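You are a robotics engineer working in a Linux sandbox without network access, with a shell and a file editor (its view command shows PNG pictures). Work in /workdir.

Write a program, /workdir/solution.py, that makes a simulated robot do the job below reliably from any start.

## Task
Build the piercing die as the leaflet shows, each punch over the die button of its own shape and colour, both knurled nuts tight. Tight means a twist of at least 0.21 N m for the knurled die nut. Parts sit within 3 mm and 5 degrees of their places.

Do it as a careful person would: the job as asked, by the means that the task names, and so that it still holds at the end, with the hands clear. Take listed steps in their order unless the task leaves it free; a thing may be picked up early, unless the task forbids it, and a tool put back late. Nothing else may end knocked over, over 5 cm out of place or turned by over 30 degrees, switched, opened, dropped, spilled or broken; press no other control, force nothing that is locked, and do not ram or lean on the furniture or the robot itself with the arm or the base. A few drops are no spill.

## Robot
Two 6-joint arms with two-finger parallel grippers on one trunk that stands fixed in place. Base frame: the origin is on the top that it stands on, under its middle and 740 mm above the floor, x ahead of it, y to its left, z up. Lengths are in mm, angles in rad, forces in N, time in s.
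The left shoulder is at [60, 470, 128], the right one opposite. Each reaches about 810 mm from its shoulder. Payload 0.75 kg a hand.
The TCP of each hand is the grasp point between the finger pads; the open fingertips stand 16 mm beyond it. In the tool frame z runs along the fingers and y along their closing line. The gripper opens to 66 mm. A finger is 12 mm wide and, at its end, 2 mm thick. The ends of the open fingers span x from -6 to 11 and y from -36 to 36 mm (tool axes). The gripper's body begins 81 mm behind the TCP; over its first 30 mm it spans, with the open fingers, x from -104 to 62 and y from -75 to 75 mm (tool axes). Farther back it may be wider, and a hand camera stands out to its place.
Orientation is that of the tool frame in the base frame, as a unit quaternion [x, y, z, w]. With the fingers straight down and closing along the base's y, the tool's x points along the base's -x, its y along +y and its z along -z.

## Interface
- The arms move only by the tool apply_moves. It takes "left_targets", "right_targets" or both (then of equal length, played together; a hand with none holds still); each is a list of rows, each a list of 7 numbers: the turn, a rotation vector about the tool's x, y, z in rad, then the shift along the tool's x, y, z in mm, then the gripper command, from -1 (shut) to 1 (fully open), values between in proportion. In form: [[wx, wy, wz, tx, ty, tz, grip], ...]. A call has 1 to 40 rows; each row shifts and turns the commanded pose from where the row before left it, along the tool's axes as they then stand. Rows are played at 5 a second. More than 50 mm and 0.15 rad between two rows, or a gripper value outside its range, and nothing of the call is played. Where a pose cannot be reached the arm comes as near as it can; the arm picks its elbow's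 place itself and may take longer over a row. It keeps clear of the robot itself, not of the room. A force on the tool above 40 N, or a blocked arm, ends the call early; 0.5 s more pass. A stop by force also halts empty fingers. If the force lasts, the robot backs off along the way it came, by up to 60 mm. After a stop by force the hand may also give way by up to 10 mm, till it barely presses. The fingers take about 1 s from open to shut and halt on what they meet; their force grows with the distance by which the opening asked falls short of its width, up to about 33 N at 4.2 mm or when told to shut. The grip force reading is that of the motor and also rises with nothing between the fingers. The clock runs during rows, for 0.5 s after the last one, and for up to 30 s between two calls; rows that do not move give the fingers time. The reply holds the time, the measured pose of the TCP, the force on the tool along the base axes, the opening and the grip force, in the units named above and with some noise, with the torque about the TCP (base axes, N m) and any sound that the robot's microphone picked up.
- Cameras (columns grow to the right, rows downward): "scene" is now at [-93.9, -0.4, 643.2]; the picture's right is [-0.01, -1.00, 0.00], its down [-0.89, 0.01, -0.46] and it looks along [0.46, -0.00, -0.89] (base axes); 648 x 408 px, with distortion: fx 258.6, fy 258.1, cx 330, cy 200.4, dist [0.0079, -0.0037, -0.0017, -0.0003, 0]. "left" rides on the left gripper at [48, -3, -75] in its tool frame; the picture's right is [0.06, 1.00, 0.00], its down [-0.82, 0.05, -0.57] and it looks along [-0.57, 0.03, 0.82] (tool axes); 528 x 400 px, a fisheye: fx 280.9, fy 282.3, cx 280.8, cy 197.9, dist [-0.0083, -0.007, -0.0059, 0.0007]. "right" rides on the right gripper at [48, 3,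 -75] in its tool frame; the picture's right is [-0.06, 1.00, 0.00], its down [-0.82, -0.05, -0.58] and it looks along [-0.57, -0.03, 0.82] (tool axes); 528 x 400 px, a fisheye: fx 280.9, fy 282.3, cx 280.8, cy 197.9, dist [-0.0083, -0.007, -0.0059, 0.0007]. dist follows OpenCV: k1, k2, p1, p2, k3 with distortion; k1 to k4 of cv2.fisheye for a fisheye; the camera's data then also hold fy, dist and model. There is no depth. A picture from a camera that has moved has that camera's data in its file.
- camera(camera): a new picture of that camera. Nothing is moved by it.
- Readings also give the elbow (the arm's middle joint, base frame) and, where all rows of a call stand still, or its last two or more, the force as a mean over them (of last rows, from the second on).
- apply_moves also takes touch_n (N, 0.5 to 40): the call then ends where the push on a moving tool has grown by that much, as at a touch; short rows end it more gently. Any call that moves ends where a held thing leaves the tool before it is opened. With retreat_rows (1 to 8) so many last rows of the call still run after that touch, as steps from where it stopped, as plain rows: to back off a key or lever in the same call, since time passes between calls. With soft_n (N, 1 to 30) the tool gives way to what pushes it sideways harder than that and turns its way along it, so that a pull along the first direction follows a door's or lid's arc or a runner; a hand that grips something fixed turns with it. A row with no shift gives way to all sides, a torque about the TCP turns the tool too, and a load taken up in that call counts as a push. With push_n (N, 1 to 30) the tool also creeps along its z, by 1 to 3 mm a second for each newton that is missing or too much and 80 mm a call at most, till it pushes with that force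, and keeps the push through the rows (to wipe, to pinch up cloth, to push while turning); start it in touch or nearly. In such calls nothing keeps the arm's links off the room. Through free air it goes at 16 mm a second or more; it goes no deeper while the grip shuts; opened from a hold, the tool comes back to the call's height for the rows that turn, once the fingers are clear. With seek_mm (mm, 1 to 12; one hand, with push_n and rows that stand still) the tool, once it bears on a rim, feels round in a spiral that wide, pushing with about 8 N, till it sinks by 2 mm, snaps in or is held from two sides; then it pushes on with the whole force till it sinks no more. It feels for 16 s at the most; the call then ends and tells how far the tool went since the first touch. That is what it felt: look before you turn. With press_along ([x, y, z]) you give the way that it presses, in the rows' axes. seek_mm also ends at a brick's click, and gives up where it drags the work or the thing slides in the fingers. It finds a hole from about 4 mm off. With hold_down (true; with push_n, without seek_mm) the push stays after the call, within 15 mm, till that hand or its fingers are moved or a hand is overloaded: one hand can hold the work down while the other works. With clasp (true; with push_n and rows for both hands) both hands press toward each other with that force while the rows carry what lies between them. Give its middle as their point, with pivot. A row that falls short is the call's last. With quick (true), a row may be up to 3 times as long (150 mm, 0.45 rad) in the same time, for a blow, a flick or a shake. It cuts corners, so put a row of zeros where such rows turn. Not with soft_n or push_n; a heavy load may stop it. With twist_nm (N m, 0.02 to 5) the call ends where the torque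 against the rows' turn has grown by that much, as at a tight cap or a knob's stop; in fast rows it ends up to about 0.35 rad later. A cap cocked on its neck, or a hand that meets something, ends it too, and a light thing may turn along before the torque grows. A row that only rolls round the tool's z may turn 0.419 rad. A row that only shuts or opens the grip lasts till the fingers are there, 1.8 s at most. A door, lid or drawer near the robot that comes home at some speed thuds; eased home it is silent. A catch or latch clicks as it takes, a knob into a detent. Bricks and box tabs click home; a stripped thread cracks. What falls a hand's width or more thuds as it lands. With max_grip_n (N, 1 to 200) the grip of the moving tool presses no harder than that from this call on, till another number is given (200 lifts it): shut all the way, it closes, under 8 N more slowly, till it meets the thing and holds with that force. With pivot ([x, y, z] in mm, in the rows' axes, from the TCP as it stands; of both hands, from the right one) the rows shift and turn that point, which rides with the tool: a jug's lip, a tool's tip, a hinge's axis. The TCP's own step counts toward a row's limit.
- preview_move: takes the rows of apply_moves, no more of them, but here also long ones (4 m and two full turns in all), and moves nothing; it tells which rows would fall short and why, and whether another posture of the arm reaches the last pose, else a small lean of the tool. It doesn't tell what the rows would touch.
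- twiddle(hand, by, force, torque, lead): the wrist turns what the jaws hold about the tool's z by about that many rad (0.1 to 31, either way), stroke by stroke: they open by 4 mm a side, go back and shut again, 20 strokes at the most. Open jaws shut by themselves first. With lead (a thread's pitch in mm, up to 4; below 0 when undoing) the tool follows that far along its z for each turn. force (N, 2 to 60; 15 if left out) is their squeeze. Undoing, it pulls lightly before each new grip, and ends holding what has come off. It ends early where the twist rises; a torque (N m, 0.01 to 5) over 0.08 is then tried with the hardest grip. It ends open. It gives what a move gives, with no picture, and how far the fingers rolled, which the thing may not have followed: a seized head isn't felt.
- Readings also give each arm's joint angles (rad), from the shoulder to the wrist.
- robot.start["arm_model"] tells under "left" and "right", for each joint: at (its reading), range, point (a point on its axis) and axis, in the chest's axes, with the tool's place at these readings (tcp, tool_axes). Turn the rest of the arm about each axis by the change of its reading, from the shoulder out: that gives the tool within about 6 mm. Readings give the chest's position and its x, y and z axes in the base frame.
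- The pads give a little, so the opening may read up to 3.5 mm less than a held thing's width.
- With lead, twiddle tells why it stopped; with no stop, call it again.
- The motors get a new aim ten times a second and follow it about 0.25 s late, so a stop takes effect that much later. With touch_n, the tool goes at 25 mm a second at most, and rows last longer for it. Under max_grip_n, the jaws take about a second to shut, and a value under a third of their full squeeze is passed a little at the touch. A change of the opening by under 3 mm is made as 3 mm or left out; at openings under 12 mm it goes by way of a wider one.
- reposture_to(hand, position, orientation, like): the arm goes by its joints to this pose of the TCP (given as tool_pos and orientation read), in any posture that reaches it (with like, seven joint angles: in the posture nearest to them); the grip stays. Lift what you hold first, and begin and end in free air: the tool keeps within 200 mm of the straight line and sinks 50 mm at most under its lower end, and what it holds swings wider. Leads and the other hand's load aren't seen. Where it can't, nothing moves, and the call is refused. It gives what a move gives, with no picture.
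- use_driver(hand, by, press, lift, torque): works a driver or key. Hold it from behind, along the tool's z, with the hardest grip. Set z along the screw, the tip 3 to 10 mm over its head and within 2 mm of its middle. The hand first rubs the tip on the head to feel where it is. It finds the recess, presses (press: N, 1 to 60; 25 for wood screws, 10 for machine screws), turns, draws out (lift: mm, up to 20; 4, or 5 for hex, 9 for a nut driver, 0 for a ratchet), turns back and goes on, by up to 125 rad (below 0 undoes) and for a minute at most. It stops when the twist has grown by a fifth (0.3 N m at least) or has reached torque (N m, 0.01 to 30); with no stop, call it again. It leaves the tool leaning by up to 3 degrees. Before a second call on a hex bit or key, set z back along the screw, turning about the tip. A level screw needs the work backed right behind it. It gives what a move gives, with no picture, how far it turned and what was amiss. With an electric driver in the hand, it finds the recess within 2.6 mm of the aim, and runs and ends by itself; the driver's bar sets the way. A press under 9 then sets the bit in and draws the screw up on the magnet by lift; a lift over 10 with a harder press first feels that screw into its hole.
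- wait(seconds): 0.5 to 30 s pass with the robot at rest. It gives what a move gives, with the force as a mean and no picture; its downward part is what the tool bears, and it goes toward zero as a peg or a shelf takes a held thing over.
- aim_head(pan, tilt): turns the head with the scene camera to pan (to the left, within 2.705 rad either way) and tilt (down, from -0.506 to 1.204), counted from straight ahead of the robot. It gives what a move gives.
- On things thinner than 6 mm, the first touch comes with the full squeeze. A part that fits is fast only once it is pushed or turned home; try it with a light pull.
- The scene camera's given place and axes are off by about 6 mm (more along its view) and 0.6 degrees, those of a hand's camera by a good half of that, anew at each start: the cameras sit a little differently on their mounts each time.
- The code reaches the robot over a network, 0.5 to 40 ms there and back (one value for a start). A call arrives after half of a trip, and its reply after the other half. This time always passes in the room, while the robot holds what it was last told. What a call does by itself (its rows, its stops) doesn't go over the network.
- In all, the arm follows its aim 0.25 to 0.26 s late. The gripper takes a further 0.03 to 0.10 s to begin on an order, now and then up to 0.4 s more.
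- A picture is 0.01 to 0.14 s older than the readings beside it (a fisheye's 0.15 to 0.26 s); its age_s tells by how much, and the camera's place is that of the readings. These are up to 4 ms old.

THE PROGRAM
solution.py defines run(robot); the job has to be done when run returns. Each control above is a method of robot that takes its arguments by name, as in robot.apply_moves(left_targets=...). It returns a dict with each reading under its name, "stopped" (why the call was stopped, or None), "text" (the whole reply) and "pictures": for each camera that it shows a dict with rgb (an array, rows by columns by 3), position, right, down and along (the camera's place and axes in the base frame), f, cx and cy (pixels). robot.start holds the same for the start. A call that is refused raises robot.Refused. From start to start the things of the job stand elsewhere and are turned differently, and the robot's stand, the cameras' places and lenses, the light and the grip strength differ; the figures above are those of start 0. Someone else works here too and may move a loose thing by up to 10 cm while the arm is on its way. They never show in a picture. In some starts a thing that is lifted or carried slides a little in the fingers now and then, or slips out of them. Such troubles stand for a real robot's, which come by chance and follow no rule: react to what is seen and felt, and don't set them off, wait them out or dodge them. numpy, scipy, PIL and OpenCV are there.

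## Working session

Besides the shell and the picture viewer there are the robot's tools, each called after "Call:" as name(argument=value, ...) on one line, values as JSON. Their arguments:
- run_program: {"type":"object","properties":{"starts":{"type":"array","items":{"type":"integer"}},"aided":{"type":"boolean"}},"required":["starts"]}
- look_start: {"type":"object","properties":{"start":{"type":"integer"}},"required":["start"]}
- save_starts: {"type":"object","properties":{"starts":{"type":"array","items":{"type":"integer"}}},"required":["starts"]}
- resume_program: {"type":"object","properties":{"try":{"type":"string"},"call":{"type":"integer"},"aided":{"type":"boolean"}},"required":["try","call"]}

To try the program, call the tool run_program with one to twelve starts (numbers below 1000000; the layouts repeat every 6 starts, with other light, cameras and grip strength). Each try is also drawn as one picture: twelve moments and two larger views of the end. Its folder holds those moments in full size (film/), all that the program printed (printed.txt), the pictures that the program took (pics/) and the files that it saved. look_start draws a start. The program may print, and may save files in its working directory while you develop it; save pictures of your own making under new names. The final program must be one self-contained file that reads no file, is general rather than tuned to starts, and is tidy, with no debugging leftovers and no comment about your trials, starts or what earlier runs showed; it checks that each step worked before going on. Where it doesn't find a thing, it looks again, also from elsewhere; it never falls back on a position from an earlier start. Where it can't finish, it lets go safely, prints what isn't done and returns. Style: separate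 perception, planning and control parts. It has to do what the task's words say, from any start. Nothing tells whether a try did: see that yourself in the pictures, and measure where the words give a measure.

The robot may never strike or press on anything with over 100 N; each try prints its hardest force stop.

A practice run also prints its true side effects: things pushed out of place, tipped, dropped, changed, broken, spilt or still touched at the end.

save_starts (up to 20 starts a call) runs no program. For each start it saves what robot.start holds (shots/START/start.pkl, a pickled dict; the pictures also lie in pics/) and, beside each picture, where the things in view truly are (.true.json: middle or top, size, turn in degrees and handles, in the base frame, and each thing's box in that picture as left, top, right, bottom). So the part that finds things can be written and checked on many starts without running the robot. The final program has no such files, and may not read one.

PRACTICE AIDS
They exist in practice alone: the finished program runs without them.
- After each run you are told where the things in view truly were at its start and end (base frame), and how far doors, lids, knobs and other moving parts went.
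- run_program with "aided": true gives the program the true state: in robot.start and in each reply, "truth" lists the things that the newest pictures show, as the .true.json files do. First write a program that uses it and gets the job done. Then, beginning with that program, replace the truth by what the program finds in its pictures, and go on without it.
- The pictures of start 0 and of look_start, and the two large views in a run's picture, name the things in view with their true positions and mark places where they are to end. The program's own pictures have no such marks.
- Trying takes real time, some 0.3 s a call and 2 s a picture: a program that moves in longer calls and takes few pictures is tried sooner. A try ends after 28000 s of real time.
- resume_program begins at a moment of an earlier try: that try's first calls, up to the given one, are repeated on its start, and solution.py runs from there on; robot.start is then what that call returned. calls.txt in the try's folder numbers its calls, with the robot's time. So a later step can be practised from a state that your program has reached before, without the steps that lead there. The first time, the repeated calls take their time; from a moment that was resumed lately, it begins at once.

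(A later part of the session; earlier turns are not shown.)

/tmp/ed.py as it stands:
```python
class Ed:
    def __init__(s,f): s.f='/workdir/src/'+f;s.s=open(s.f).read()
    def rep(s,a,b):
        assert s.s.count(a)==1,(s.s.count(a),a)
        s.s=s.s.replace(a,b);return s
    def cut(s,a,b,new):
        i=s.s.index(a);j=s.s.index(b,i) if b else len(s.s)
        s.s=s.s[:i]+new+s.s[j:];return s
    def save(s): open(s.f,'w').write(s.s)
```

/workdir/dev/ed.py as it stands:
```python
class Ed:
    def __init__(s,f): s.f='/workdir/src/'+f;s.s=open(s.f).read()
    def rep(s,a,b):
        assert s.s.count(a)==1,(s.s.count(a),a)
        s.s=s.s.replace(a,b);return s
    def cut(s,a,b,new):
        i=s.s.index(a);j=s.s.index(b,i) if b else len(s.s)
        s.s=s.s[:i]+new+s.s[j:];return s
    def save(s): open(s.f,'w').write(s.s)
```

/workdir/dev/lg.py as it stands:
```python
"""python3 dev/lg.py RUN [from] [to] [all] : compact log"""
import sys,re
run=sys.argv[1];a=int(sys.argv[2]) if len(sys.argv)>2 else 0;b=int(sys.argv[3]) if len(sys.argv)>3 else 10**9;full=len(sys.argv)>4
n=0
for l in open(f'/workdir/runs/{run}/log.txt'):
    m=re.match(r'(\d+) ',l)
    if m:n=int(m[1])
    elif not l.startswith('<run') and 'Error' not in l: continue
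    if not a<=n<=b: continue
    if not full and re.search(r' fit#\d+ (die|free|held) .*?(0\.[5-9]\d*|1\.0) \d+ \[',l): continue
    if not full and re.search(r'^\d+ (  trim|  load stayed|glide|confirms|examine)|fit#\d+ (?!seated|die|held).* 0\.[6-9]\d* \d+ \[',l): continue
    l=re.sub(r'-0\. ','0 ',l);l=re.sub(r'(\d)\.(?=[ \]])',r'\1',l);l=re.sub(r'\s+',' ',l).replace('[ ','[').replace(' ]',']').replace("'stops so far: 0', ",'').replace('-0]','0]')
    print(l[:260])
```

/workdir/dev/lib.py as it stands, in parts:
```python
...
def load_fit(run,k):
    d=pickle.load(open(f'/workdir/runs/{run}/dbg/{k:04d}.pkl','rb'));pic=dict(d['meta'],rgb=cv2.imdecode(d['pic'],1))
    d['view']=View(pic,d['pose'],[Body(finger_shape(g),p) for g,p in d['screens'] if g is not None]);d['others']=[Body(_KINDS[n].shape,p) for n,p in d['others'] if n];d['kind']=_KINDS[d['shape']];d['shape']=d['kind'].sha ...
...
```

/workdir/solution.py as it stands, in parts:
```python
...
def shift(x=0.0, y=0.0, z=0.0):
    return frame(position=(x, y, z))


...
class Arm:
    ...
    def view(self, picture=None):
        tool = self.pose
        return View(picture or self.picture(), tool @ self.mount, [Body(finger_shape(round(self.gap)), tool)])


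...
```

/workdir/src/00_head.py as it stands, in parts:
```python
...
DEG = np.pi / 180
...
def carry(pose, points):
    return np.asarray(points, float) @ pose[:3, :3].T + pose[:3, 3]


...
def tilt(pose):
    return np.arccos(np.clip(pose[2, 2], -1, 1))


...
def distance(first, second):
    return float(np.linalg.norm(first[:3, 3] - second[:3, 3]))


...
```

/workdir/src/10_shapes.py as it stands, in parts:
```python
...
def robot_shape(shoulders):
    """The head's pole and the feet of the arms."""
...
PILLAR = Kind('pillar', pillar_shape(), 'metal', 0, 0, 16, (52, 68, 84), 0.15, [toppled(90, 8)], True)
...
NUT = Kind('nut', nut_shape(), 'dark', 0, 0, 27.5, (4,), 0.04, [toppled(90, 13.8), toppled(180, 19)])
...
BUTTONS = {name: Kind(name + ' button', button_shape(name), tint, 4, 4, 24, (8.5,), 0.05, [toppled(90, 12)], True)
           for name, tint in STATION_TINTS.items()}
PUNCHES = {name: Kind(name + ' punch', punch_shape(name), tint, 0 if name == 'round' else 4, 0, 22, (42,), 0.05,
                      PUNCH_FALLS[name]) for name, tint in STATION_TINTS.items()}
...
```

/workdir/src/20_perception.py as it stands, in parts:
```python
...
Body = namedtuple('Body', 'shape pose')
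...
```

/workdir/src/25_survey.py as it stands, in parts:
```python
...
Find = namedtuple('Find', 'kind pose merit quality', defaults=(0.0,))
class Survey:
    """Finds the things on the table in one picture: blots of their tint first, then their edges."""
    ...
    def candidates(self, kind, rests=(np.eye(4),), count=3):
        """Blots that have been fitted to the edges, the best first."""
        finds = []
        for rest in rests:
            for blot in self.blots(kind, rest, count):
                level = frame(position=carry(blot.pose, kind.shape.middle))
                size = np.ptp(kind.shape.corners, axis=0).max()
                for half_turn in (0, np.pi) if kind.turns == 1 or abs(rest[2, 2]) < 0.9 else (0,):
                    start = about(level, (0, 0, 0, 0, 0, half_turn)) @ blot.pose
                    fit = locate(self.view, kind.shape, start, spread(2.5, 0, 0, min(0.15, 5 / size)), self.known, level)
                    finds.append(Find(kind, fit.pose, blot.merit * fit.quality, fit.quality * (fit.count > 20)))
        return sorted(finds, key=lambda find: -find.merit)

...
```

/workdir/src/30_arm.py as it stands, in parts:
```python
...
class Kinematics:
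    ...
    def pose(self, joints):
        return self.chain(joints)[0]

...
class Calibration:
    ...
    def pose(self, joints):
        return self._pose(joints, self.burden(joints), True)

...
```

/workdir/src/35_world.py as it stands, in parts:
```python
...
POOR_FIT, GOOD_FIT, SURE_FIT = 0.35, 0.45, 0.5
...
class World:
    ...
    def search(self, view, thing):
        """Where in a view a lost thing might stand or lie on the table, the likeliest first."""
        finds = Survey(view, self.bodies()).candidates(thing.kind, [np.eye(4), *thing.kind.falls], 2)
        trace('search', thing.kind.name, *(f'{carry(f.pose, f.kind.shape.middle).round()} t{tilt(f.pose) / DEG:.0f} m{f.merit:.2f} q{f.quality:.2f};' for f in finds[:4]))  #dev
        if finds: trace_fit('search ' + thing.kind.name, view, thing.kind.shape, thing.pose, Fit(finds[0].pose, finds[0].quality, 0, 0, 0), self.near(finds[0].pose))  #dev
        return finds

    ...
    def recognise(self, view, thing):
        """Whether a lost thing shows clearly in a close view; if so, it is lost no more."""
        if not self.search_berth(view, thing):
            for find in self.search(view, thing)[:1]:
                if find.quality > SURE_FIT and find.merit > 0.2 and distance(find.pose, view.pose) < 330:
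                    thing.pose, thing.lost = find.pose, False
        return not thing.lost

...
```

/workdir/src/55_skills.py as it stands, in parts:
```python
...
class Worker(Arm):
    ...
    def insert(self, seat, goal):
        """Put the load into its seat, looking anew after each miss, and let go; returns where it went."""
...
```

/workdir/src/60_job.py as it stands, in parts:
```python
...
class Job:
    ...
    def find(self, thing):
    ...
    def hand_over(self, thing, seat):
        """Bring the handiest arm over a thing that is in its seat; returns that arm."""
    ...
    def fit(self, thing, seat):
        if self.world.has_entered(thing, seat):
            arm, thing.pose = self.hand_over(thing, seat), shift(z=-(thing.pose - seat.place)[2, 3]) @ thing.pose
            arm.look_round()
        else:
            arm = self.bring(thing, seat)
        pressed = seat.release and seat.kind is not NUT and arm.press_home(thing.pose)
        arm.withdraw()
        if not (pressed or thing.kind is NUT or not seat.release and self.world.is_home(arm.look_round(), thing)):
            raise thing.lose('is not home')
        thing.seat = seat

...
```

```bash
cd /workdir && cat > dev/t_search.py <<'EOF'
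import sys;sys.path.insert(0,'/workdir/dev')
from lib import *
import glob
robot=Body(robot_shape([(60,470,128),(60,-470,128)]),np.eye(4))
T=[];F=[]
for run in sys.argv[1:]:
    seen=set()
    for f in sorted(glob.glob(f'/workdir/runs/{run}/dbg/*.pkl')):
        k=int(f[-8:-4]);tag=pickle.load(open(f,'rb'))['tag']
        if tag not in ('round button','diamond button','cross button','spring','nut','stripper','top shoe','punch plate') or tag in seen: continue
        seen.add(tag);d=load_fit(run,k);kind=d['kind'];t=time.time()
        finds=Survey(d['view'],d['others']+[robot]).candidates(kind,[np.eye(4),*kind.falls],2)
        mid=carry(d['fit'],kind.shape.middle)
        print(run[-1],f'{tag:14s} {time.time()-t:.1f}s',*(f'[e{np.linalg.norm(carry(x.pose,kind.shape.middle)-mid):.0f} t{tilt(x.pose)/DEG:.0f} m{x.merit:.2f} q{x.quality:.2f}]' for x in finds[:4]))
        out=[]
        for other in (PILLAR,NUT,BUTTONS['diamond'],PUNCHES['diamond'],PUNCHES['round']):
            if other is kind: continue
            fs=Survey(d['view'],d['others']+[robot,Body(kind.shape,d['fit'])]).candidates(other,[np.eye(4),*other.falls],2)
            for x in fs[:1]:
                if x.merit>.12: out.append(f'{other.name} m{x.merit:.2f} q{x.quality:.2f} d{distance(x.pose,d["pose"]):.0f} {x.pose[:2,3].round()};')
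        if out: print('     false:',*out)
EOF
(timeout 560 python3 dev/t_search.py 018_start1 > /tmp/a.txt 2>&1 &  timeout 560 python3 dev/t_search.py 018_start3 > /tmp/b.txt 2>&1; wait); cat /tmp/a.txt /tmp/b.txt
```

```text
1 round button   0.6s [e1 t0 m0.53 q0.66] [e6 t90 m0.41 q0.52] [e4 t90 m0.40 q0.50] [e138 t0 m0.11 q0.38]
     false: nut m0.18 q0.28 d579 [ 77. 300.]; diamond button m0.15 q0.24 d570 [ 79. 289.]; round punch m0.17 q0.76 d222 [  28. -157.];
1 diamond button 0.6s [e1 t0 m0.37 q0.73] [e3 t90 m0.34 q0.65] [e369 t0 m0.33 q0.58] [e3 t90 m0.29 q0.55]
     false: pillar m0.55 q0.76 d506 [176. 319.]; nut m0.51 q0.85 d456 [260. 247.]; diamond punch m0.23 q0.56 d502 [273. 295.];
1 cross button   0.6s [e1 t0 m0.64 q0.71] [e4 t90 m0.46 q0.51] [e4 t90 m0.45 q0.49] [e530 t0 m0.13 q0.28]
     false: pillar m0.35 q0.58 d606 [324. 196.]; nut m0.33 q0.64 d619 [331. 205.]; diamond button m0.30 q0.59 d619 [325. 210.]; diamond punch m0.28 q0.60 d657 [343. 245.]; round punch m0.14 q0.45 d506 [422.  19.];
1 stripper       0.6s [e1 t0 m0.34 q0.74] [e1 t0 m0.31 q0.68] [e34 t0 m0.14 q0.56] [e34 t0 m0.14 q0.55]
     false: pillar m0.60 q0.82 d490 [172. 247.]; nut m0.54 q0.84 d448 [329. 202.]; diamond button m0.34 q0.55 d451 [329. 205.]; diamond punch m0.27 q0.49 d511 [257. 277.];
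1 spring         0.6s [e1 t0 m0.73 q0.78] [e12 t90 m0.28 q0.35] [e12 t90 m0.22 q0.28] [e20 t90 m0.04 q0.23]
     false: pillar m0.80 q0.98 d226 [88. 76.]; nut m0.13 q0.42 d232 [80. 52.]; diamond button m0.20 q0.68 d240 [72. 47.]; diamond punch m0.25 q0.98 d241 [87. 30.]; round punch m0.14 q0.75 d251 [86.  9.];
1 punch plate    0.6s [e516 t0 m0.35 q0.42] [e516 t0 m0.31 q0.37] [e34 t0 m0.23 q0.32] [e34 t0 m0.22 q0.30]
     false: pillar m0.40 q0.52 d457 [ 91. -67.]; nut m0.24 q0.52 d420 [157. -35.]; diamond button m0.31 q0.64 d428 [176. -43.]; diamond punch m0.17 q0.36 d453 [173. -68.]; round punch m0.17 q0.74 d663 [  25. -272.];
1 top shoe       0.6s [e8 t0 m0.16 q0.25] [e71 t0 m0.09 q0.21]
     false: pillar m0.46 q0.75 d271 [-79. 108.]; nut m0.15 q0.67 d556 [  56. -270.]; round punch m0.13 q0.49 d505 [  79. -214.];
1 nut            0.6s [e0 t0 m0.64 q0.79] [e2 t180 m0.35 q0.43] [e5 t90 m0.27 q0.36] [e182 t90 m0.24 q0.45]
     false: pillar m0.22 q0.37 d285 [123.  63.]; diamond button m0.16 q0.29 d237 [159. 108.]; diamond punch m0.22 q0.43 d237 [149. 118.];
3 round button   0.7s [e0 t0 m0.69 q0.78] [e3 t90 m0.40 q0.45] [e3 t90 m0.40 q0.45] [e208 t90 m0.11 q0.26]
     false: pillar m0.27 q0.44 d241 [198. 177.]; round punch m0.14 q0.31 d261 [211. 218.];
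3 diamond button 0.5s [e1 t0 m0.31 q0.79] [e3 t90 m0.30 q0.77] [e3 t90 m0.24 q0.62]
     false: pillar m0.41 q0.62 d325 [391. 117.]; round punch m0.14 q0.30 d243 [116.  49.];
3 cross button   0.6s [e1 t0 m0.71 q0.83] [e3 t90 m0.47 q0.53] [e3 t90 m0.47 q0.53] [e167 t0 m0.20 q0.44]
     false: pillar m0.13 q0.36 d314 [167.  19.]; nut m0.13 q0.46 d246 [194.  89.]; round punch m0.16 q0.76 d262 [191.  79.];
3 stripper       0.6s [e1 t0 m0.41 q0.75] [e1 t0 m0.35 q0.63] [e36 t0 m0.19 q0.52] [e36 t0 m0.19 q0.51]
     false: pillar m0.38 q0.65 d491 [ 173. -108.]; nut m0.31 q0.60 d485 [ 164. -111.]; diamond button m0.33 q0.66 d494 [ 168. -119.]; diamond punch m0.26 q0.53 d488 [ 169. -109.];
3 spring         0.6s [e0 t0 m0.66 q0.72] [e13 t90 m0.23 q0.31] [e12 t90 m0.21 q0.28] [e24 t90 m0.06 q0.32]
     false: pillar m0.49 q0.60 d409 [ 173. -145.]; nut m0.19 q0.84 d675 [ 239. -417.]; diamond button m0.17 q0.66 d606 [ 134. -365.]; diamond punch m0.16 q0.47 d552 [ 149. -303.]; round punch m0.13 q0.48 d410 [ 172. -146.];
3 punch plate    0.6s [e0 t0 m0.67 q0.85] [e0 t0 m0.60 q0.77] [e512 t0 m0.25 q0.42] [e512 t0 m0.24 q0.40]
     false: pillar m0.47 q0.73 d615 [252. 265.]; nut m0.17 q0.51 d473 [118. 128.]; diamond button m0.16 q0.52 d295 [ 50. -85.]; diamond punch m0.13 q0.44 d599 [198. 255.]; round punch m0.18 q0.55 d558 [243. 204.];
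3 top shoe       0.6s [e23 t0 m0.17 q0.23] [e23 t0 m0.12 q0.23]
     false: pillar m0.50 q0.60 d714 [-86. 341.]; nut m0.23 q0.53 d425 [180. 134.]; diamond button m0.23 q0.49 d599 [ 32. 273.]; diamond punch m0.23 q0.36 d552 [ 64. 229.]; round punch m0.25 q0.61 d557 [ 76. 240.];
3 nut            0.5s [e0 t0 m0.54 q0.85] [e2 t180 m0.29 q0.44] [e6 t90 m0.25 q0.42] [e5 t90 m0.21 q0.35]
     false: pillar m0.34 q0.56 d373 [123.  25.]; diamond button m0.21 q0.52 d459 [129. 115.]; diamond punch m0.14 q0.41 d415 [129.  69.]; round punch m0.13 q0.46 d593 [188. 248.];
```

```bash
cd /workdir && cat > /tmp/e3.py <<'EOF'
import sys;sys.path.insert(0,'/workdir/dev')
from ed import Ed
e=Ed('35_world.py')
e.rep('''            for find in self.search(view, thing)[:1]:
                if find.quality > SURE_FIT and find.merit > 0.2 and distance(find.pose, view.pose) < 330:
                    thing.pose, thing.lost = find.pose, False
''','''            for find in [find for find in self.search(view, thing) if distance(find.pose, view.pose) < 330][:1]:
                if find.quality > SURE_FIT and find.merit > 0.2:
                    thing.pose, thing.lost = find.pose, False
''').save()
Ed('25_survey.py').rep("finds.append(Find(kind, fit.pose, blot.merit * fit.quality, fit.quality * (fit.count > 20)))","""merit = blot.merit * fit.quality * (1 if rest[2, 2] > 0.9 else 0.88)
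                    finds.append(Find(kind, fit.pose, merit, fit.quality * (fit.count > 20)))""").save()
Ed('60_job.py').rep('''            arm, thing.pose = self.hand_over(thing, seat), shift(z=-(thing.pose - seat.place)[2, 3]) @ thing.pose
''','''            arm, thing.pose = self.hand_over(thing, seat), shift(z=(seat.place - thing.pose)[2, 3]) @ thing.pose
''').save()
EOF
python3 /tmp/e3.py; python3 dev/build.py dev; python3 -m pyflakes solution.py 2>&1 | head
```

```text
python3.13: No module named pyflakes
```

Call:
run_program(starts=[7,9], aided=true)

```text
start 7: the program ran to its end; ended at 2500 s after 2076 calls; force stops 0; side effects: none; picture: runs/019_start7/film.png
truly, at the start (base frame, mm): die pillar middle [70.0, -305.0, 56.0], turned 90.0 degrees; die pillar middle [70.0, -267.0, 56.0], turned 90.0 degrees; round die button middle [179.0, -224.0, 10.0], turned 52.0 degrees; diamond die button middle [145.0, -102.0, 10.0], turned 89.0 degrees; cross die button middle [160.0, -306.0, 10.0], turned 62.0 degrees; bronze stripper middle [275.0, -155.0, 5.0], turned 86.0 degrees; pillar spring middle [163.0, -159.0, 23.0], turned 69.0 degrees; pillar spring middle [249.0, 83.0, 23.0], turned 55.0 degrees; punch plate middle [167.0, 314.0, 23.0], turned 89.0 degrees; round piercing punch middle [70.0, -185.0, 30.0], turned 90.0 degrees; diamond piercing punch middle [70.0, -143.0, 30.0], turned 90.0 degrees; cross piercing punch middle [70.0, -227.0, 30.0], turned 90.0 degrees; top shoe middle [70.0, 223.0, 17.0], turned 67.0 degrees; knurled die nut middle [262.0, 244.0, 10.0], turned -105.0 degrees; knurled die nut middle [332.0, 199.0, 10.0], turned -89.0 degrees
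truly, at the end (base frame, mm): die pillar middle [140.0, -34.0, 55.0], turned 76.0 degrees; die pillar middle [140.0, 136.0, 55.0], turned -76.0 degrees; bronze stripper middle [140.0, 50.0, 40.0], turned 90.0 degrees; pillar spring middle [140.0, -34.0, 45.0], turned 78.0 degrees; pillar spring middle [140.0, 136.0, 45.0], turned 39.0 degrees; punch plate middle [140.0, 51.0, 90.0], turned 90.0 degrees; top shoe middle [140.0, 52.0, 107.0], turned 90.0 degrees; knurled die nut middle [140.0, 109.0, 110.0], turned 39.0 degrees; knurled die nut middle [140.0, -7.0, 115.0], turned 144.0 degrees; leaflet middle [-172.0, -22.0, 133.0], turned 86.0 degrees
Setback: the punch plate has slid too far in the fingers.
Setback: the cross punch has slid too far in the fingers.
Setback: the top shoe does not go in.
Setback: the left arm was stopped: out of reach.
Setback: the right arm was stopped: out of reach.
Setback: no arm gets to the nut.
Setback: no arm gets to the nut.
Setback: no arm gets to the nut.
Setback: no arm gets to the nut.
Setback: no arm gets to the nut.
Giving up: no arm gets to the nut.
Not done: tightening the nut.
END 2076 3230s

start 9: the program ran to its end; ended at 2169 s after 1776 calls; force stops 0; side effects: none; picture: runs/019_start9/film.png
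truly, at the start (base frame, mm): die pillar middle [230.0, 355.0, 56.0], turned -90.0 degrees; die pillar middle [230.0, 317.0, 56.0], turned -90.0 degrees; round die button middle [58.0, 159.0, 10.0], turned -92.0 degrees; diamond die button middle [170.0, 209.0, 10.0], turned -110.0 degrees; cross die button middle [183.0, 268.0, 10.0], turned -85.0 degrees; bronze stripper middle [-21.0, 260.0, 5.0], turned -89.0 degrees; pillar spring middle [104.0, 166.0, 23.0], turned -75.0 degrees; pillar spring middle [71.0, 78.0, 23.0], turned -91.0 degrees; punch plate middle [147.0, -282.0, 23.0], turned -89.0 degrees; round piercing punch middle [230.0, 235.0, 30.0], turned -90.0 degrees; diamond piercing punch middle [230.0, 193.0, 30.0], turned -90.0 degrees; cross piercing punch middle [230.0, 277.0, 30.0], turned -90.0 degrees; top shoe middle [277.0, -211.0, 17.0], turned -76.0 degrees; knurled die nut middle [45.0, -101.0, 10.0], turned 76.0 degrees; knurled die nut middle [62.0, -266.0, 10.0], turned 110.0 degrees; screw carton middle [545.0, 460.0, 30.0], turned -85.0 degrees
truly, at the end (base frame, mm): die pillar middle [159.0, -85.0, 55.0], turned -128.0 degrees; die pillar middle [160.0, 85.0, 55.0], turned -83.0 degrees; bronze stripper middle [160.0, 0.0, 40.0], turned -90.0 degrees; pillar spring middle [160.0, 85.0, 45.0], turned -74.0 degrees; pillar spring middle [159.0, -85.0, 45.0], turned -90.0 degrees; punch plate middle [159.0, 0.0, 90.0], turned -90.0 degrees; top shoe middle [160.0, 0.0, 106.0], turned -91.0 degrees; knurled die nut middle [160.0, 58.0, 111.0], turned 83.0 degrees; knurled die nut middle [159.0, -58.0, 110.0], turned -22.0 degrees; screw carton middle [545.0, 460.0, 30.0], turned -85.0 degrees; leaflet middle [474.0, 19.0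, 133.0], turned -86.0 degrees
Setback: the fingers have slipped off the nut.
The die is built and both nuts are tight.
END 1776 3355s
```

```bash
cd /workdir && grep -E "CHECKPOINT|SETBACK|END|MISS" runs/019_start9/log.txt | cut -c1-100 | tr '\n' ';' | sed 's/CHECKPOINT fitting the//g'; echo; n=$(grep -m1 "CHECKPOINT fitting the nut" runs/019_start9/log.txt | cut -d' ' -f1); python3 dev/lg.py 019_start9 $n $((n+190)) | grep -v "gap\|round nut\|gripped" | cut -c1-250
```

```text
61  pillar robot 78s real 59s;125  pillar robot 156s real 128s;200  round button robot 238s real 204s;289  diamond button robot 342s real 287s;373  cross button robot 439s real 360s;455  stripper robot 534s real 432s;517  spring robot 609s real 488s;595  spring robot 691s real 550s;668  punch plate robot 768s real 612s;719 MISS 0;772  round punch robot 884s real 716s;837 MISS 0;883 MISS 1;918 MISS 2;960  diamond punch robot 1088s real 978s;1026  cross punch robot 1159s real 1075s;1095  top shoe robot 1233s real 1176s;1164  nut robot 1312s real 1265s;1226 CHECKPOINT tighten robot 1386s real 1353s;1435 SETBACK the fingers have slipped off the nut;1438 CHECKPOINT tighten robot 1697s real 2143s;1470  nut robot 1732s real 2200s;1536 CHECKPOINT tighten robot 1824s real 2327s;1776 END robot 2169s real 3355s;
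1164 fit#215 seated top shoe 0.67 265 [-0.2 0.1 -0.1 -0.1 0 -0.3] 
1164 TRUTH top shoe [160.0, -1.0, 106.0] [89.0, 122.0] -90.0 0 
1164 CHECKPOINT fitting the nut robot 1312s real 1265s 
1164 costs [[3.6, 3.0], [0.7, 0.0]] 
1165 leg nut right final 0.0 [65.8 -260.5 20 0 0 90] 
1179 grasp [0.87 -0.47 -1.42] [-0.3 0.1 0] lead [5 -6 -2 22 5 -14] F [-1 -4 5] 
1215 lined [1.23 0.76 2.71] [-0.2 -0.3 -0.1] lead [-4 -13 -8 18 14 -10] F [2 4 0] 
1219 sunk [0.92 -0.05 -0.17] [-0.7 -0.1 -0.1] lead [-4 6 -9 18 11 -10] F [-1 -7 3] 
1220 rubbed 1.5 
1220 sunk [0.35 -0.39 -3.63] [-1.4 0.1 -0.2] lead [-4 -4 -6 16 6 -12] F [-2 -5 2] 
1222 caught [161.8 -58.4 111.3] roll 1.74 lag 2 twist 0.09 F [-1 -4 0] 26.4 
1226 TRUTH knurled die nut [160.0, -59.0, 118.0] [108.0, 127.0] -4.0 0 
1226 CHECKPOINT tighten robot 1386s real 1353s 
1235 stroke 2.55 4.8 
1245 turned [163.3 -58 110.9] roll 2.57 lag 1 twist 0.07 F [-1 -6 3] 27.2 [([160.0, -58.0, 117.0], [107.0, 126.0], 82.0, 0)] 
1258 turned [162.9 -56.7 109.8] roll 2.71 lag -3 twist 0.03 F [-2 -11 3] 27.2 [([160.0, -58.0, 116.0], [106.0, 125.0], 167.0, 0)] 
1270 turned [161.8 -59.8 109] roll 3.04 lag -4 twist 0.04 F [2 4 15] 26.4 [([159.0, -57.0, 115.0], [105.0, 124.0], -109.0, 0)] 
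1281 lost aim ['right hand out of reach, approached as far as the arm can: row 34 (row 34: joint 6 at its end (1 is at the shoulder); short by 1.0 mm and 0.07 rad)'] 
1282 rebase [] [-0.1 0.1 0 0 0 0.2] 
1283 turned [161.9 -57.4 109.4] roll 3.06 lag -4 twist -0.0 F [-1 -3 7] 27.2 [([159.0, -58.0, 114.0], [104.0, 123.0], -5.0, 0)] 
1284 wrench [162.1 -57.5 109.4] roll 3.06 lag 16 twist -0.01 F [-2 -3 4] 27.2 
1285 wrench [162 -57.5 109.4] roll 3.06 lag 36 twist 0.02 F [-3 -4 4] 27.2 
1286 wrench [162.4 -57.4 109.5] roll 3.06 lag 58 twist 0.08 F [-2 2 7] 27.2 
1287 wrench [162.5 -57.4 109.5] roll 3.06 lag 78 twist 0.09 F [-2 2 6] 27.2 
1288 wrench [163.1 -57.7 109.5] roll 3.06 lag 100 twist 0.04 F [-3 1 6] 27.2 
1289 wrench [163.1 -57.7 109.5] roll 3.06 lag 120 twist 0.02 F [-3 1 6] 27.2 
1290 wrench [163.7 -57.5 109.8] roll 3.06 lag 140 twist 0.08 F [-1 10 13] 27.2 
1291 wrench [163.8 -57.6 109.8] roll 3.06 lag 160 twist 0.06 F [-1 10 13] 27.2 
1292 wrench [164.5 -57.5 109.8] roll 3.06 lag 178 twist 0.15 F [-2 9 12] 27.2 
1293 wrench [164.5 -57.5 109.8] roll 3.06 lag 196 twist 0.12 F [-2 10 13] 27.2 
1294 wrench [165.3 -57.6 109.9] roll 3.06 lag 220 twist 0.09 F [-2 14 15] 27.2 
1295 wrench [165.3 -57.6 109.9] roll 3.06 lag 240 twist 0.06 F [-2 13 16] 27.2 
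1306 lost aim ['right hand out of reach, approached as far as the arm can: row 35 (row 35: joint 6 at its end (1 is at the shoulder); short by 2.0 mm and 0.122 rad)'] 
1307 rebase [] [0.1 0 0 0 0.1 0] 
1308 turned [165.6 -53.4 109] roll 3.06 lag 0 twist 0.05 F [0 1 6] 26.4 [([162.0, -59.0, 114.0], [104.0, 124.0], -143.0, 2)] 
1309 wrench [165.4 -53.4 109] roll 3.06 lag 20 twist 0.03 F [-3 -3 5] 26.4 
1310 wrench [165.4 -53.4 109] roll 3.06 lag 40 twist 0.02 F [-2 -1 5] 26.4 
1311 wrench [165.9 -53.4 109.1] roll 3.06 lag 60 twist 0.09 F [-1 3 6] 26.4 
1312 wrench [165.9 -53.4 109.1] roll 3.06 lag 80 twist 0.03 F [-2 3 6] 26.4 
1313 wrench [166.4 -53.4 109] roll 3.06 lag 100 twist 0.1 F [-1 4 9] 26.4 
1314 wrench [166.4 -53.4 109] roll 3.06 lag 120 twist 0.07 F [-2 4 9] 26.4 
1315 wrench [166.5 -53.3 108.6] roll 3.06 lag 138 twist 0.15 F [0 13 14] 26.4 
1316 wrench [166.4 -53.3 108.5] roll 3.06 lag 158 twist 0.09 F [0 14 14] 26.4 
1317 wrench [166.8 -53.2 108.7] roll 3.06 lag 178 twist 0.06 F [-4 2 6] 26.4 
1318 wrench [167.1 -53.2 108.8] roll 3.06 lag 198 twist 0.03 F [-4 2 5] 26.4 
1319 wrench [167.6 -53.3 108.8] roll 3.06 lag 216 twist 0.11 F [-2 11 12] 26.4 
1320 wrench [167.7 -53.4 108.8] roll 3.06 lag 236 twist 0.09 F [-2 12 11] 26.4 
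1331 lost aim ['right hand out of reach, approached as far as the arm can: row 36 (row 36: joint 6 at its end (1 is at the shoulder); short by 2.0 mm and 0.087 rad)'] 
1332 rebase [] [-0.1 0 -0.1 0 0 0] 
1333 turned [162.9 -57 105.2] roll 3.05 lag -1 twist 0.0 F [-1 0 5] 26.8 [([160.0, -60.0, 113.0], [103.0, 122.0], -38.0, 0)] 
1334 wrench [162.9 -57.1 105.2] roll 3.06 lag 17 twist 0.08 F [-1 -1 6] 26.8 
1335 wrench [162.9 -57 105.2] roll 3.06 lag 37 twist 0.1 F [-1 -2 5] 26.8 
1336 wrench [163.1 -57.1 105.1] roll 3.06 lag 57 twist 0.05 F [-3 -4 5] 26.8 
1337 wrench [163.1 -57 105.1] roll 3.06 lag 77 twist 0.05 F [-3 -4 4] 26.8 
1338 wrench [163.5 -57 105.1] roll 3.06 lag 97 twist 0.1 F [-3 1 8] 26.8 
1339 wrench [163.6 -57 105.1] roll 3.06 lag 117 twist 0.1 F [-2 3 7] 26.8 
1340 wrench [164 -57 105.2] roll 3.06 lag 137 twist 0.09 F [-4 0 5] 26.8 
1341 wrench [164.3 -57 105.2] roll 3.06 lag 157 twist 0.1 F [-4 0 6] 26.8 
1342 wrench [164.8 -57 105.2] roll 3.06 lag 177 twist 0.04 F [-2 6 9] 26.8 
1343 wrench [165 -57 105.2] roll 3.06 lag 197 twist 0.05 F [-2 7 10] 27.2 
1344 wrench [165.8 -56.7 105.5] roll 3.06 lag 215 twist 0.12 F [-3 6 7] 27.2 
1345 wrench [165.9 -56.7 105.5] roll 3.06 lag 235 twist 0.12 F [-3 6 8] 27.2 
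```

```bash
cd /workdir && python3 dev/lg.py 019_start9 1320 1800 | grep -v "gap\|wrench.*twist 0\.[01]\|wrench.*twist -0\|rebase\|lost aim.*joint 6" | cut -c1-200 | sed 's/the commanded pose is now the measured one//'
```

```text
1326 round nut [-0.57 -3.41 -3.24] [0 0.1 0] lead [50 26 -58 -35 42 231] F [-2 -14 -3] 
1330 gripped [164.3 -59.6 106.8] roll -1.65 lag 236 twist -0.0 F [0 3 2] 27.2 
1333 turned [162.9 -57 105.2] roll 3.05 lag -1 twist 0.0 F [-1 0 5] 26.8 [([160.0, -60.0, 113.0], [103.0, 122.0], -38.0, 0)] 
1351 round nut [1.98 -1.53 0.14] [-0.4 0.6 0] lead [50 -20 -43 -48 22 233] F [0 2 -10] 
1357 gripped [165.1 -58.8 111] roll -1.77 lag 230 twist 0.02 F [0 -6 4] 26.4 
1359 turned [163 -56.2 110] roll 3.02 lag 237 twist 0.08 F [-1 0 5] 26.4 [([160.0, -59.0, 112.0], [102.0, 121.0], 43.0, 0)] 
1365 round nut [-0.66 1.18 0.31] [-0.2 0.3 0] lead [49 -20 -32 -48 17 234] F [3 11 -3] 
1369 gripped [162.6 -58.6 111.2] roll -1.25 lag 229 twist -0.02 F [-2 -11 4] 26.4 
1372 turned [162.4 -57.8 109.9] roll 3.05 lag 0 twist -0.02 F [0 0 6] 26.4 [([160.0, -58.0, 111.0], [101.0, 120.0], 158.0, 0)] 
1390 round nut [-0.22 -0.51 -0.4] [0.3 0.2 0] lead [56 -18 -29 -59 14 236] F [3 11 -2] 
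1394 gripped [162 -58.9 110.4] roll -1.55 lag 241 twist -0.01 F [0 -5 6] 26.4 
1395 lost aim ['stopped in row 21 (right hand): the torque grew by the amount asked; '] 
1397 turned [162.6 -58.7 109.6] roll 0.98 lag 9 twist 0.17 F [0 0 5] 26.4 [([160.0, -59.0, 110.0], [101.0, 120.0], 9.0, 0)] 
1399 wrench [162.6 -58.7 109.5] roll 1.01 lag 15 twist 0.23 F [3 5 12] 26.4 
1401 wrench [162.6 -58.6 109.5] roll 1.05 lag 17 twist 0.22 F [2 5 10] 26.4 
1402 wrench [162.6 -58.6 109.5] roll 1.07 lag 16 twist 0.27 F [1 3 7] 26.4 
1403 wrench [162.6 -58.7 109.5] roll 1.09 lag 17 twist 0.25 F [2 4 7] 26.4 
1404 wrench [162.6 -58.6 109.5] roll 1.11 lag 19 twist 0.21 F [2 5 11] 26.4 
1405 wrench [162.6 -58.6 109.4] roll 1.12 lag 22 twist 0.24 F [3 4 10] 26.4 
1406 wrench [162.7 -58.6 109.4] roll 1.15 lag 21 twist 0.24 F [0 -1 8] 26.4 
1407 wrench [162.8 -58.6 109.4] roll 1.17 lag 20 twist 0.21 F [3 4 12] 26.4 
1408 wrench [162.8 -58.6 109.5] roll 1.18 lag 21 twist 0.23 F [0 -1 8] 26.4 
1409 wrench [162.8 -58.5 109.6] roll 1.2 lag 22 twist 0.23 F [2 5 12] 26.4 
1415 round nut [-6.66 -0.16 -7.88] [-2.2 0 0] lead [-6 2 -9 1 -2 7] F [-1 -4 4] 
1420 gripped [156.3 -52.1 108.9] roll -0.9 lag 5 twist 0.14 F [-2 -13 6] 25.6 
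1421 lost aim ['stopped in row 7 (right hand): the held thing left the tool; '] 
1423 turned [160.1 -37.2 110.4] roll -0.08 lag 0 twist 0.0 F [-1 0 5] 0.0 [([160.0, -59.0, 110.0], [101.0, 120.0], -6.0, 0)] 
1435 SETBACK the fingers have slipped off the nut 
1438 CHECKPOINT tighten robot 1697s real 2143s 
1441 fit#230 guide punch plate 0.0 0 [0 0 0 0 0 0] 
1447 stroke 2.6999999999999997 4.8 
1451 round nut [0.34 0.2 -2.2] [-0.2 -0.7 0] lead [-1 -44 -2 0 -1 -3] F [3 8 -6] 
1456 gripped [163.1 -58.6 108.8] roll -2.21 lag 3 twist 0.06 F [-3 -14 3] 27.2 
1457 lost aim ['stopped in row 5 (right hand): the torque grew by the amount asked; '] 
1459 turned [163.2 -58.7 107.5] roll -1.69 lag 4 twist 0.01 F [0 -1 5] 26.4 [([160.0, -59.0, 110.0], [101.0, 120.0], -16.0, 0)] 
1460 wrench [163.2 -58.7 107.5] roll -1.69 lag 20 twist 0.35 F [-1 -8 4] 26.4 
1461 wrench [163.1 -58.6 107.5] roll -1.68 lag 28 twist 0.36 F [-2 -6 4] 26.4 
1462 wrench [163 -58.7 107.5] roll -1.66 lag 29 twist 0.37 F [0 -6 3] 26.4 
1463 wrench [162.9 -58.7 107.4] roll -1.64 lag 32 twist 0.4 F [0 -6 4] 26.4 
1464 wrench [162.8 -58.7 107.4] roll -1.62 lag 32 twist 0.43 F [0 -7 3] 26.4 
1465 wrench [162.7 -58.7 107.4] roll -1.6 lag 28 twist 0.48 F [-1 -8 3] 26.4 
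1470 fit#232 seated nut 0.74 127 [-0.1 0 0.1 0 0 0] 
1470 CHECKPOINT fitting the nut robot 1732s real 2200s 
1471 leg nut right final 3.6 [51.8 -101.2 20 0 0 -30] 
1484 grasp [0.24 0.19 -0.57] [-0.2 0 -0.1] lead [0 -40 3 2 -3 4] F [-1 12 -6] 
1522 lined [1.59 1.17 2.9] [0 -0.3 0] lead [0 -22 -3 8 -1 0] F [1 9 5] 
1527 sunk [0.54 0.8 -0.24] [-0.4 0.2 -0.1] lead [1 -2 -3 1 -3 0] F [-2 -9 4] 
1528 rubbed 1.5 
1529 sunk [0.6 0.9 -1.66] [-0.5 0.2 0] lead [1 -2 -3 1 -3 2] F [4 12 15] 
1530 rubbed 2.5 
1530 sunk [0.33 0.99 -4.49] [-0.8 0.3 -0.2] lead [0 -7 -2 1 -3 -2] F [-3 -12 2] 
1532 caught [163 57.5 111.6] roll -0.83 lag 9 twist 0.02 F [-2 -17 2] 26.4 
1536 CHECKPOINT tighten robot 1824s real 2327s 
1547 stroke 2.4 4.8 
1551 round nut [0.01 1.34 -0.82] [0.4 -0.4 0] lead [-2 -34 -4 5 3 11] F [2 -9 -2] 
1555 gripped [162.2 59.6 110.2] roll 2.38 lag 8 twist -0.01 F [1 4 6] 26.4 
1557 turned [161.9 58.7 108.8] roll -2.41 lag -6 twist 0.12 F [-1 4 5] 26.4 [([160.0, 57.0, 117.0], [107.0, 126.0], -42.0, 0)] 
1563 round nut [-0.94 -0.77 0.87] [0 0 0] lead [-2 -33 -9 4 4 0] F [1 -6 -6] 
1568 gripped [161.4 56.6 111.6] roll 2.55 lag 9 twist -0.01 F [-3 9 2] 27.2 
1570 turned [162.4 58.2 110.3] roll -2.23 lag -8 twist 0.14 F [-3 17 0] 26.4 [([160.0, 57.0, 116.0], [106.0, 125.0], 52.0, 0)] 
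1576 round nut [0.78 -0.52 -0.22] [0.4 0 0] lead [-1 -18 -7 7 0 13] F [0 1 -2] 
1581 gripped [162.7 58.2 110.7] roll 2.66 lag 9 twist 0.0 F [-4 12 3] 27.2 
1583 turned [161.8 58.4 109.4] roll -2.12 lag -13 twist 0.24 F [-1 0 13] 26.4 [([162.0, 57.0, 115.0], [105.0, 125.0], 150.0, 1)] 
1589 round nut [-0.55 -0.05 0.1] [0.1 0.2 0] lead [0 -37 1 6 -4 4] F [4 -13 0] 
1594 gripped [162.8 57.5 111.7] roll 2.63 lag 9 twist 0.01 F [-4 16 3] 26.4 
1596 turned [163.1 57.8 110.5] roll -2.16 lag -9 twist 0.19 F [-2 9 4] 26.4 [([161.0, 57.0, 114.0], [104.0, 123.0], -121.0, 0)] 
1602 round nut [-0.07 0.57 0.17] [0.7 0.3 0] lead [-1 -40 -3 8 -5 9] F [2 -5 -5] 
1607 gripped [163 58.7 111.5] roll 2.44 lag 6 twist -0.03 F [-4 11 3] 26.8 
1609 turned [162.7 58.2 110] roll -2.33 lag -18 twist 0.22 F [-2 3 7] 26.8 [([161.0, 57.0, 113.0], [103.0, 123.0], -35.0, 0)] 
1615 round nut [-0.24 -0.18 0.61] [0.1 0.6 0] lead [1 -42 6 2 4 3] F [3 -15 -1] 
1619 gripped [162.9 57.9 112.4] roll 2.36 lag 8 twist 0.03 F [-4 11 1] 26.8 
1621 turned [163.1 58.2 111.2] roll -2.42 lag -11 twist 0.23 F [-2 9 3] 26.8 [([161.0, 57.0, 112.0], [103.0, 122.0], 51.0, 0)] 
1627 round nut [0.26 0.48 -0.43] [0.4 0.9 0] lead [1 -24 6 6 0 -1] F [0 1 -1] 
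1631 gripped [163.4 59 110.6] roll 2.22 lag 7 twist 0.06 F [-4 15 2] 27.2 
1632 lost aim ['stopped in row 29 (left hand): the torque grew by the amount asked; '] 
1634 turned [160.2 57 109.6] roll -1.48 lag -5 twist 0.14 F [-1 3 7] 26.4 [([161.0, 57.0, 111.0], [102.0, 121.0], -142.0, 0)] 
1635 wrench [160.2 57 109.6] roll -1.5 lag -13 twist 0.23 F [-1 3 7] 26.4 
1638 wrench [160.1 57.2 109.6] roll -1.55 lag -16 twist 0.22 F [-3 7 4] 26.4 
1641 wrench [159.9 57.3 109.1] roll -1.61 lag -15 twist 0.27 F [-2 4 5] 26.4 
1643 wrench [159.9 57.5 109.1] roll -1.66 lag -14 twist 0.27 F [-2 2 5] 26.4 
1646 wrench [160 57.6 109.1] roll -1.72 lag -13 twist 0.25 F [1 -10 16] 26.4 
1652 round nut [0.09 -0.59 1.84] [0.1 -0.1 0] lead [1 -2 -9 2 6 9] F [-1 4 1] 
1656 gripped [162.1 58.5 112.9] roll 2.05 lag 8 twist -0.01 F [0 -1 7] 26.4 
1657 lost aim ['stopped in row 8 (left hand): the torque grew by the amount asked; '] 
1659 turned [163.2 58.8 112.4] roll 1.3 lag -12 twist 0.09 F [-2 -1 8] 26.4 [([160.0, 58.0, 111.0], [102.0, 121.0], 168.0, 0)] 
1660 wrench [163.2 58.9 112.3] roll 1.29 lag -21 twist 0.25 F [0 0 8] 26.4 
1661 wrench [163.2 58.8 112.4] roll 1.27 lag -20 twist 0.24 F [-1 0 6] 26.4 
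1662 wrench [163.2 58.9 112.4] roll 1.25 lag -21 twist 0.27 F [-1 8 4] 26.4 
1663 wrench [163.2 58.7 112.2] roll 1.23 lag -22 twist 0.22 F [-1 1 7] 26.4 
1664 wrench [163.3 58.7 112.2] roll 1.21 lag -21 twist 0.29 F [-1 0 6] 26.4 
1665 wrench [163.3 58.8 112.2] roll 1.19 lag -20 twist 0.3 F [0 0 7] 26.4 
1666 wrench [163.3 58.8 112.3] roll 1.17 lag -21 twist 0.27 F [-1 0 7] 26.4 
1667 wrench [163.3 58.8 112.2] roll 1.15 lag -22 twist 0.25 F [0 1 6] 26.4 
1668 wrench [163.3 58.7 112.1] roll 1.13 lag -22 twist 0.27 F [-2 6 4] 26.4 
1669 wrench [163.3 58.6 112.2] roll 1.11 lag -22 twist 0.23 F [-1 1 7] 26.4 
1670 wrench [163.2 58.7 112.2] roll 1.09 lag -21 twist 0.23 F [-1 0 6] 26.4 
1671 wrench [163.2 58.7 112.2] roll 1.07 lag -21 twist 0.3 F [-1 0 5] 26.4 
1677 round nut [0.37 -0.54 1.71] [-0.2 0.5 0] lead [-1 -38 -4 3 2 -3] F [4 -14 -1] 
1681 gripped [161.6 57.8 112.3] roll 1.86 lag 1 twist 0.0 F [-4 10 1] 27.2 
1682 lost aim ['stopped in row 6 (left hand): the torque grew by the amount asked; '] 
1684 turned [163.8 58.5 111.7] roll 1.29 lag -10 twist 0.11 F [0 0 6] 26.4 [([161.0, 57.0, 111.0], [102.0, 121.0], 138.0, 0)] 
1686 wrench [163.8 58.5 111.7] roll 1.25 lag -15 twist 0.21 F [-2 1 4] 26.4 
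1688 wrench [163.8 58.4 111.5] roll 1.22 lag -19 twist 0.2 F [-1 1 7] 26.4 
1689 wrench [163.8 58.4 111.6] roll 1.19 lag -16 twist 0.21 F [-1 2 5] 26.4 
1690 wrench [163.8 58.5 111.5] roll 1.17 lag -15 twist 0.24 F [-2 7 3] 26.4 
1691 wrench [163.8 58.4 111.5] roll 1.15 lag -18 twist 0.22 F [-2 6 3] 26.4 
1692 wrench [163.9 58.2 111.4] roll 1.13 lag -18 twist 0.24 F [-2 7 5] 26.4 
1693 wrench [163.9 58.2 111.2] roll 1.11 lag -18 twist 0.22 F [0 1 4] 26.4 
1694 wrench [163.9 58.2 111.2] roll 1.09 lag -18 twist 0.21 F [-2 8 8] 26.4 
1695 wrench [163.9 58.2 111.2] roll 1.07 lag -16 twist 0.21 F [-1 6 5] 26.4 
1696 wrench [163.9 58.1 111.1] roll 1.05 lag -15 twist 0.22 F [-1 1 5] 26.4 
1702 round nut [-0.25 0.2 0.15] [0.5 0 0] lead [-1 -23 -3 2 -4 8] F [1 -4 1] 
1706 gripped [161.8 58.3 111.2] roll 2.05 lag -3 twist -0.01 F [-4 11 0] 26.8 
1707 lost aim ['stopped in row 3 (left hand): the torque grew by the amount asked; '] 
1709 turned [162.1 58.8 111.1] roll 1.99 lag -6 twist -0.01 F [-1 -1 4] 26.8 [([160.0, 58.0, 111.0], [101.0, 121.0], 122.0, 0)] 
1711 wrench [162.2 58.6 111] roll 1.96 lag -19 twist 0.26 F [0 1 4] 26.8 
1712 wrench [162.2 58.7 111] roll 1.94 lag -17 twist 0.23 F [0 0 8] 26.8 
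1713 wrench [162.3 58.7 110.9] roll 1.92 lag -19 twist 0.22 F [-1 1 9] 26.8 
1714 wrench [162.2 58.7 110.9] roll 1.9 lag -18 twist 0.22 F [0 1 8] 26.8 
1715 wrench [162.3 58.7 110.9] roll 1.88 lag -17 twist 0.29 F [0 -5 4] 26.8 
1716 wrench [162.2 58.8 110.8] roll 1.87 lag -22 twist 0.24 F [-1 3 4] 26.8 
1717 wrench [162.3 58.8 110.7] roll 1.84 lag -21 twist 0.24 F [0 1 2] 26.8 
1718 wrench [162.3 58.6 110.7] roll 1.82 lag -20 twist 0.28 F [0 1 8] 26.8 
1719 wrench [162.3 58.7 110.6] roll 1.8 lag -19 twist 0.28 F [-1 1 9] 26.8 
1720 wrench [162.3 58.7 110.6] roll 1.79 lag -21 twist 0.23 F [-1 2 4] 26.8 
1721 wrench [162.2 58.8 110.5] roll 1.76 lag -21 twist 0.26 F [0 3 6] 26.8 
1727 round nut [-1.07 1.61 0.75] [0.5 0.5 0] lead [1 -39 -5 -3 1 -8] F [2 -7 -6] 
1732 gripped [161.3 59.5 111.8] roll 1.87 lag -2 twist -0.02 F [-1 1 1] 26.4 
1733 lost aim ['stopped in row 3 (left hand): the torque grew by the amount asked; '] 
1735 turned [161.6 59.6 111.6] roll 1.82 lag -10 twist 0.12 F [0 0 4] 26.4 [([160.0, 58.0, 111.0], [101.0, 121.0], 107.0, 0)] 
1736 wrench [161.5 59.7 111.6] roll 1.8 lag -16 twist 0.21 F [-1 2 6] 26.4 
1737 wrench [161.5 59.6 111.5] roll 1.78 lag -19 twist 0.26 F [-1 1 9] 26.4 
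1738 wrench [161.6 59.7 111.4] roll 1.76 lag -20 twist 0.29 F [-1 2 9] 26.4 
1739 wrench [161.5 59.6 111.5] roll 1.74 lag -17 twist 0.24 F [-1 1 4] 26.4 
1740 wrench [161.5 59.7 111.4] roll 1.72 lag -19 twist 0.24 F [0 2 6] 26.4 
1741 wrench [161.7 59.6 111.4] roll 1.7 lag -18 twist 0.24 F [-1 2 10] 26.4 
1742 wrench [161.7 59.7 111.4] roll 1.68 lag -17 twist 0.24 F [0 0 2] 26.4 
1743 wrench [161.7 59.7 111.3] roll 1.67 lag -22 twist 0.27 F [-1 8 7] 26.4 
1744 wrench [161.7 59.7 111.3] roll 1.65 lag -21 twist 0.23 F [-2 3 6] 26.4 
1745 wrench [161.7 59.6 111.3] roll 1.63 lag -22 twist 0.26 F [-1 2 4] 26.4 
1746 wrench [161.8 59.6 111.2] roll 1.61 lag -20 twist 0.28 F [-1 2 9] 26.4 
1747 wrench [161.7 59.7 111.2] roll 1.58 lag -20 twist 0.29 F [-1 2 1] 26.4 
1753 round nut [0.6 0.33 0.21] [-0.1 0.4 0] lead [0 -22 -3 2 3 -7] F [4 -12 5] 
1757 gripped [162.3 59.4 111.2] roll 1.46 lag -2 twist 0.04 F [-1 5 5] 26.8 
1758 lost aim ['stopped in row 6 (left hand): the torque grew by the amount asked; '] 
1760 turned [164.2 58.9 110.5] roll 1.0 lag -9 twist 0.12 F [0 -1 4] 26.4 [([160.0, 58.0, 111.0], [101.0, 120.0], 90.0, 0)] 
1761 wrench [164.2 58.9 110.4] roll 0.99 lag -20 twist 0.24 F [-2 7 5] 26.4 
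1762 wrench [164.1 58.9 110.5] roll 0.97 lag -21 twist 0.31 F [-1 7 5] 26.4 
1763 wrench [164.2 58.9 110.4] roll 0.96 lag -23 twist 0.27 F [-3 7 6] 26.4 
1764 wrench [164.2 58.8 110.4] roll 0.94 lag -26 twist 0.32 F [-2 7 5] 26.4 
1765 wrench [164.2 58.8 110.4] roll 0.92 lag -23 twist 0.36 F [-3 7 5] 26.4 
1766 wrench [164.3 58.8 110.4] roll 0.9 lag -28 twist 0.34 F [-3 7 4] 26.4 
1767 wrench [164.3 58.8 110.3] roll 0.88 lag -28 twist 0.33 F [-2 7 3] 26.4 
1768 wrench [164.1 58.6 110.2] roll 0.86 lag -29 twist 0.39 F [-2 3 3] 26.4 
1769 wrench [164.2 58.6 110.2] roll 0.84 lag -28 twist 0.46 F [-2 1 4] 26.4 
1774 fit#247 seated nut 0.79 127 [-0.3 1 0 0 0 0] 
1776 END robot 2169s real 3355s 
```

```bash
cd /workdir && grep -E "CHECKPOINT|SETBACK|END|MISS" runs/019_start7/log.txt | cut -c1-100 | tr '\n' ';' | sed 's/CHECKPOINT fitting the//g;s/robot [0-9]*s real//g'; echo; n=$(grep "CHECKPOINT fitting the nut" runs/019_start7/log.txt | tail -1| cut -d' ' -f1); python3 dev/lg.py 019_start7 $((n+55)) 2100 | grep -v "gap\|gripped\|wrench.*twist 0\.[01]\|wrench.*twist -0\|rebase" | cut -c1-210 | sed 's/the commanded pose is now the measured one//' | uniq | head -60
```

```text
61  pillar  57s;140  pillar  144s;209  round button  225s;282  diamond button  290s;406  cross button  401s;498  stripper  473s;567  spring  527s;631  spring  585s;700  punch plate  646s;724 SETBACK the punch plate has slid too far in the fingers;742  punch plate  689s;817  round punch  760s;887  diamond punch  886s;968  cross punch  1015s;1038 MISS 0;1082 MISS 1;1130 MISS 2;1178 MISS 3;1184 SETBACK the cross punch has slid too far in the fingers;1204  cross punch  1346s;1268 MISS 0;1315 MISS 1;1360  top shoe  1590s;1421 MISS 0;1464 MISS 1;1487 MISS 2;1531 MISS 3;1570 MISS 4;1571 SETBACK the top shoe does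 not go in;1593  top shoe  2011s;1657  nut  2088s;1716 CHECKPOINT tighten  2149s;1789 SETBACK the left arm was stopped: out of reach;1792 CHECKPOINT tighten  2452s;1945  nut  2913s;2000 CHECKPOINT tighten  2981s;2055 SETBACK the right arm was stopped: out of reach;2058 CHECKPOINT tighten  3206s;2058 SETBACK no arm gets to the nut;2061 CHECKPOINT tighten  3211s;2061 SETBACK no arm gets to the nut;2064 CHECKPOINT tighten  3215s;2064 SETBACK no arm gets to the nut;2067 CHECKPOINT tighten  3219s;2067 SETBACK no arm gets to the nut;2070 CHECKPOINT tighten  3223s;2070 SETBACK no arm gets to the nut;2073 CHECKPOINT tighten  3227s;2073 SETBACK no arm gets to the nut;2076 END  3230s;
2000 CHECKPOINT tighten robot 2358s real 2981s 
2005 fit#311 guide punch plate 0.0 0 [0 0 0 0 0 0] 
2011 stroke 2.55 4.8 
2015 round nut [-0.23 -1.08 -0.03] [0.1 0.2 0] lead [2 -44 3 -1 -4 9] F [0 10 -2] 
2023 turned [151.1 -9.9 108.9] roll 2.12 lag 19 twist 0.07 F [-2 -14 4] 27.0 [([140.0, -7.0, 117.0], [107.0, 126.0], -40.0, 0)] 
2029 round nut [-0.36 -2.15 -0.91] [-0.7 0.3 0] lead [1 -49 3 3 -2 0] F [1 8 -6] 
2036 turned [151.1 -9.9 108.6] roll 1.81 lag 24 twist 0.12 F [-1 -7 2] 26.4 [([140.0, -8.0, 116.0], [106.0, 125.0], 54.0, 0)] 
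2042 round nut [0.29 -0.01 -0.53] [-0.7 0.5 0] lead [1 -50 9 -1 -8 9] F [0 4 -5] 
2049 turned [149.6 -8.4 108.9] roll 1.81 lag 20 twist 0.16 F [-1 0 11] 26.4 [([140.0, -7.0, 115.0], [105.0, 124.0], 145.0, 0)] 
2054 lost aim ['right hand out of reach, approached as far as the arm can: row 1 (row 1: joint 6 at its end (1 is at the shoulder); short by 3.0 mm and 0.052 rad)'] 
2055 SETBACK the right arm was stopped: out of reach 
2058 CHECKPOINT tighten robot 2467s real 3206s 
2058 SETBACK no arm gets to the nut 
2061 CHECKPOINT tighten robot 2472s real 3211s 
2061 SETBACK no arm gets to the nut 
2064 CHECKPOINT tighten robot 2478s real 3215s 
2064 SETBACK no arm gets to the nut 
2067 CHECKPOINT tighten robot 2484s real 3219s 
2067 SETBACK no arm gets to the nut 
2070 CHECKPOINT tighten robot 2490s real 3223s 
2070 SETBACK no arm gets to the nut 
2073 CHECKPOINT tighten robot 2496s real 3227s 
2073 SETBACK no arm gets to the nut 
2075 lost aim ['right hand out of reach, approached as far as the arm can: row 3 (row 3: joint 5, 6 at its end (1 is at the shoulder); short by 4.0 mm and 0.0 rad)'] 
2076 END robot 2500s real 3230s 
```

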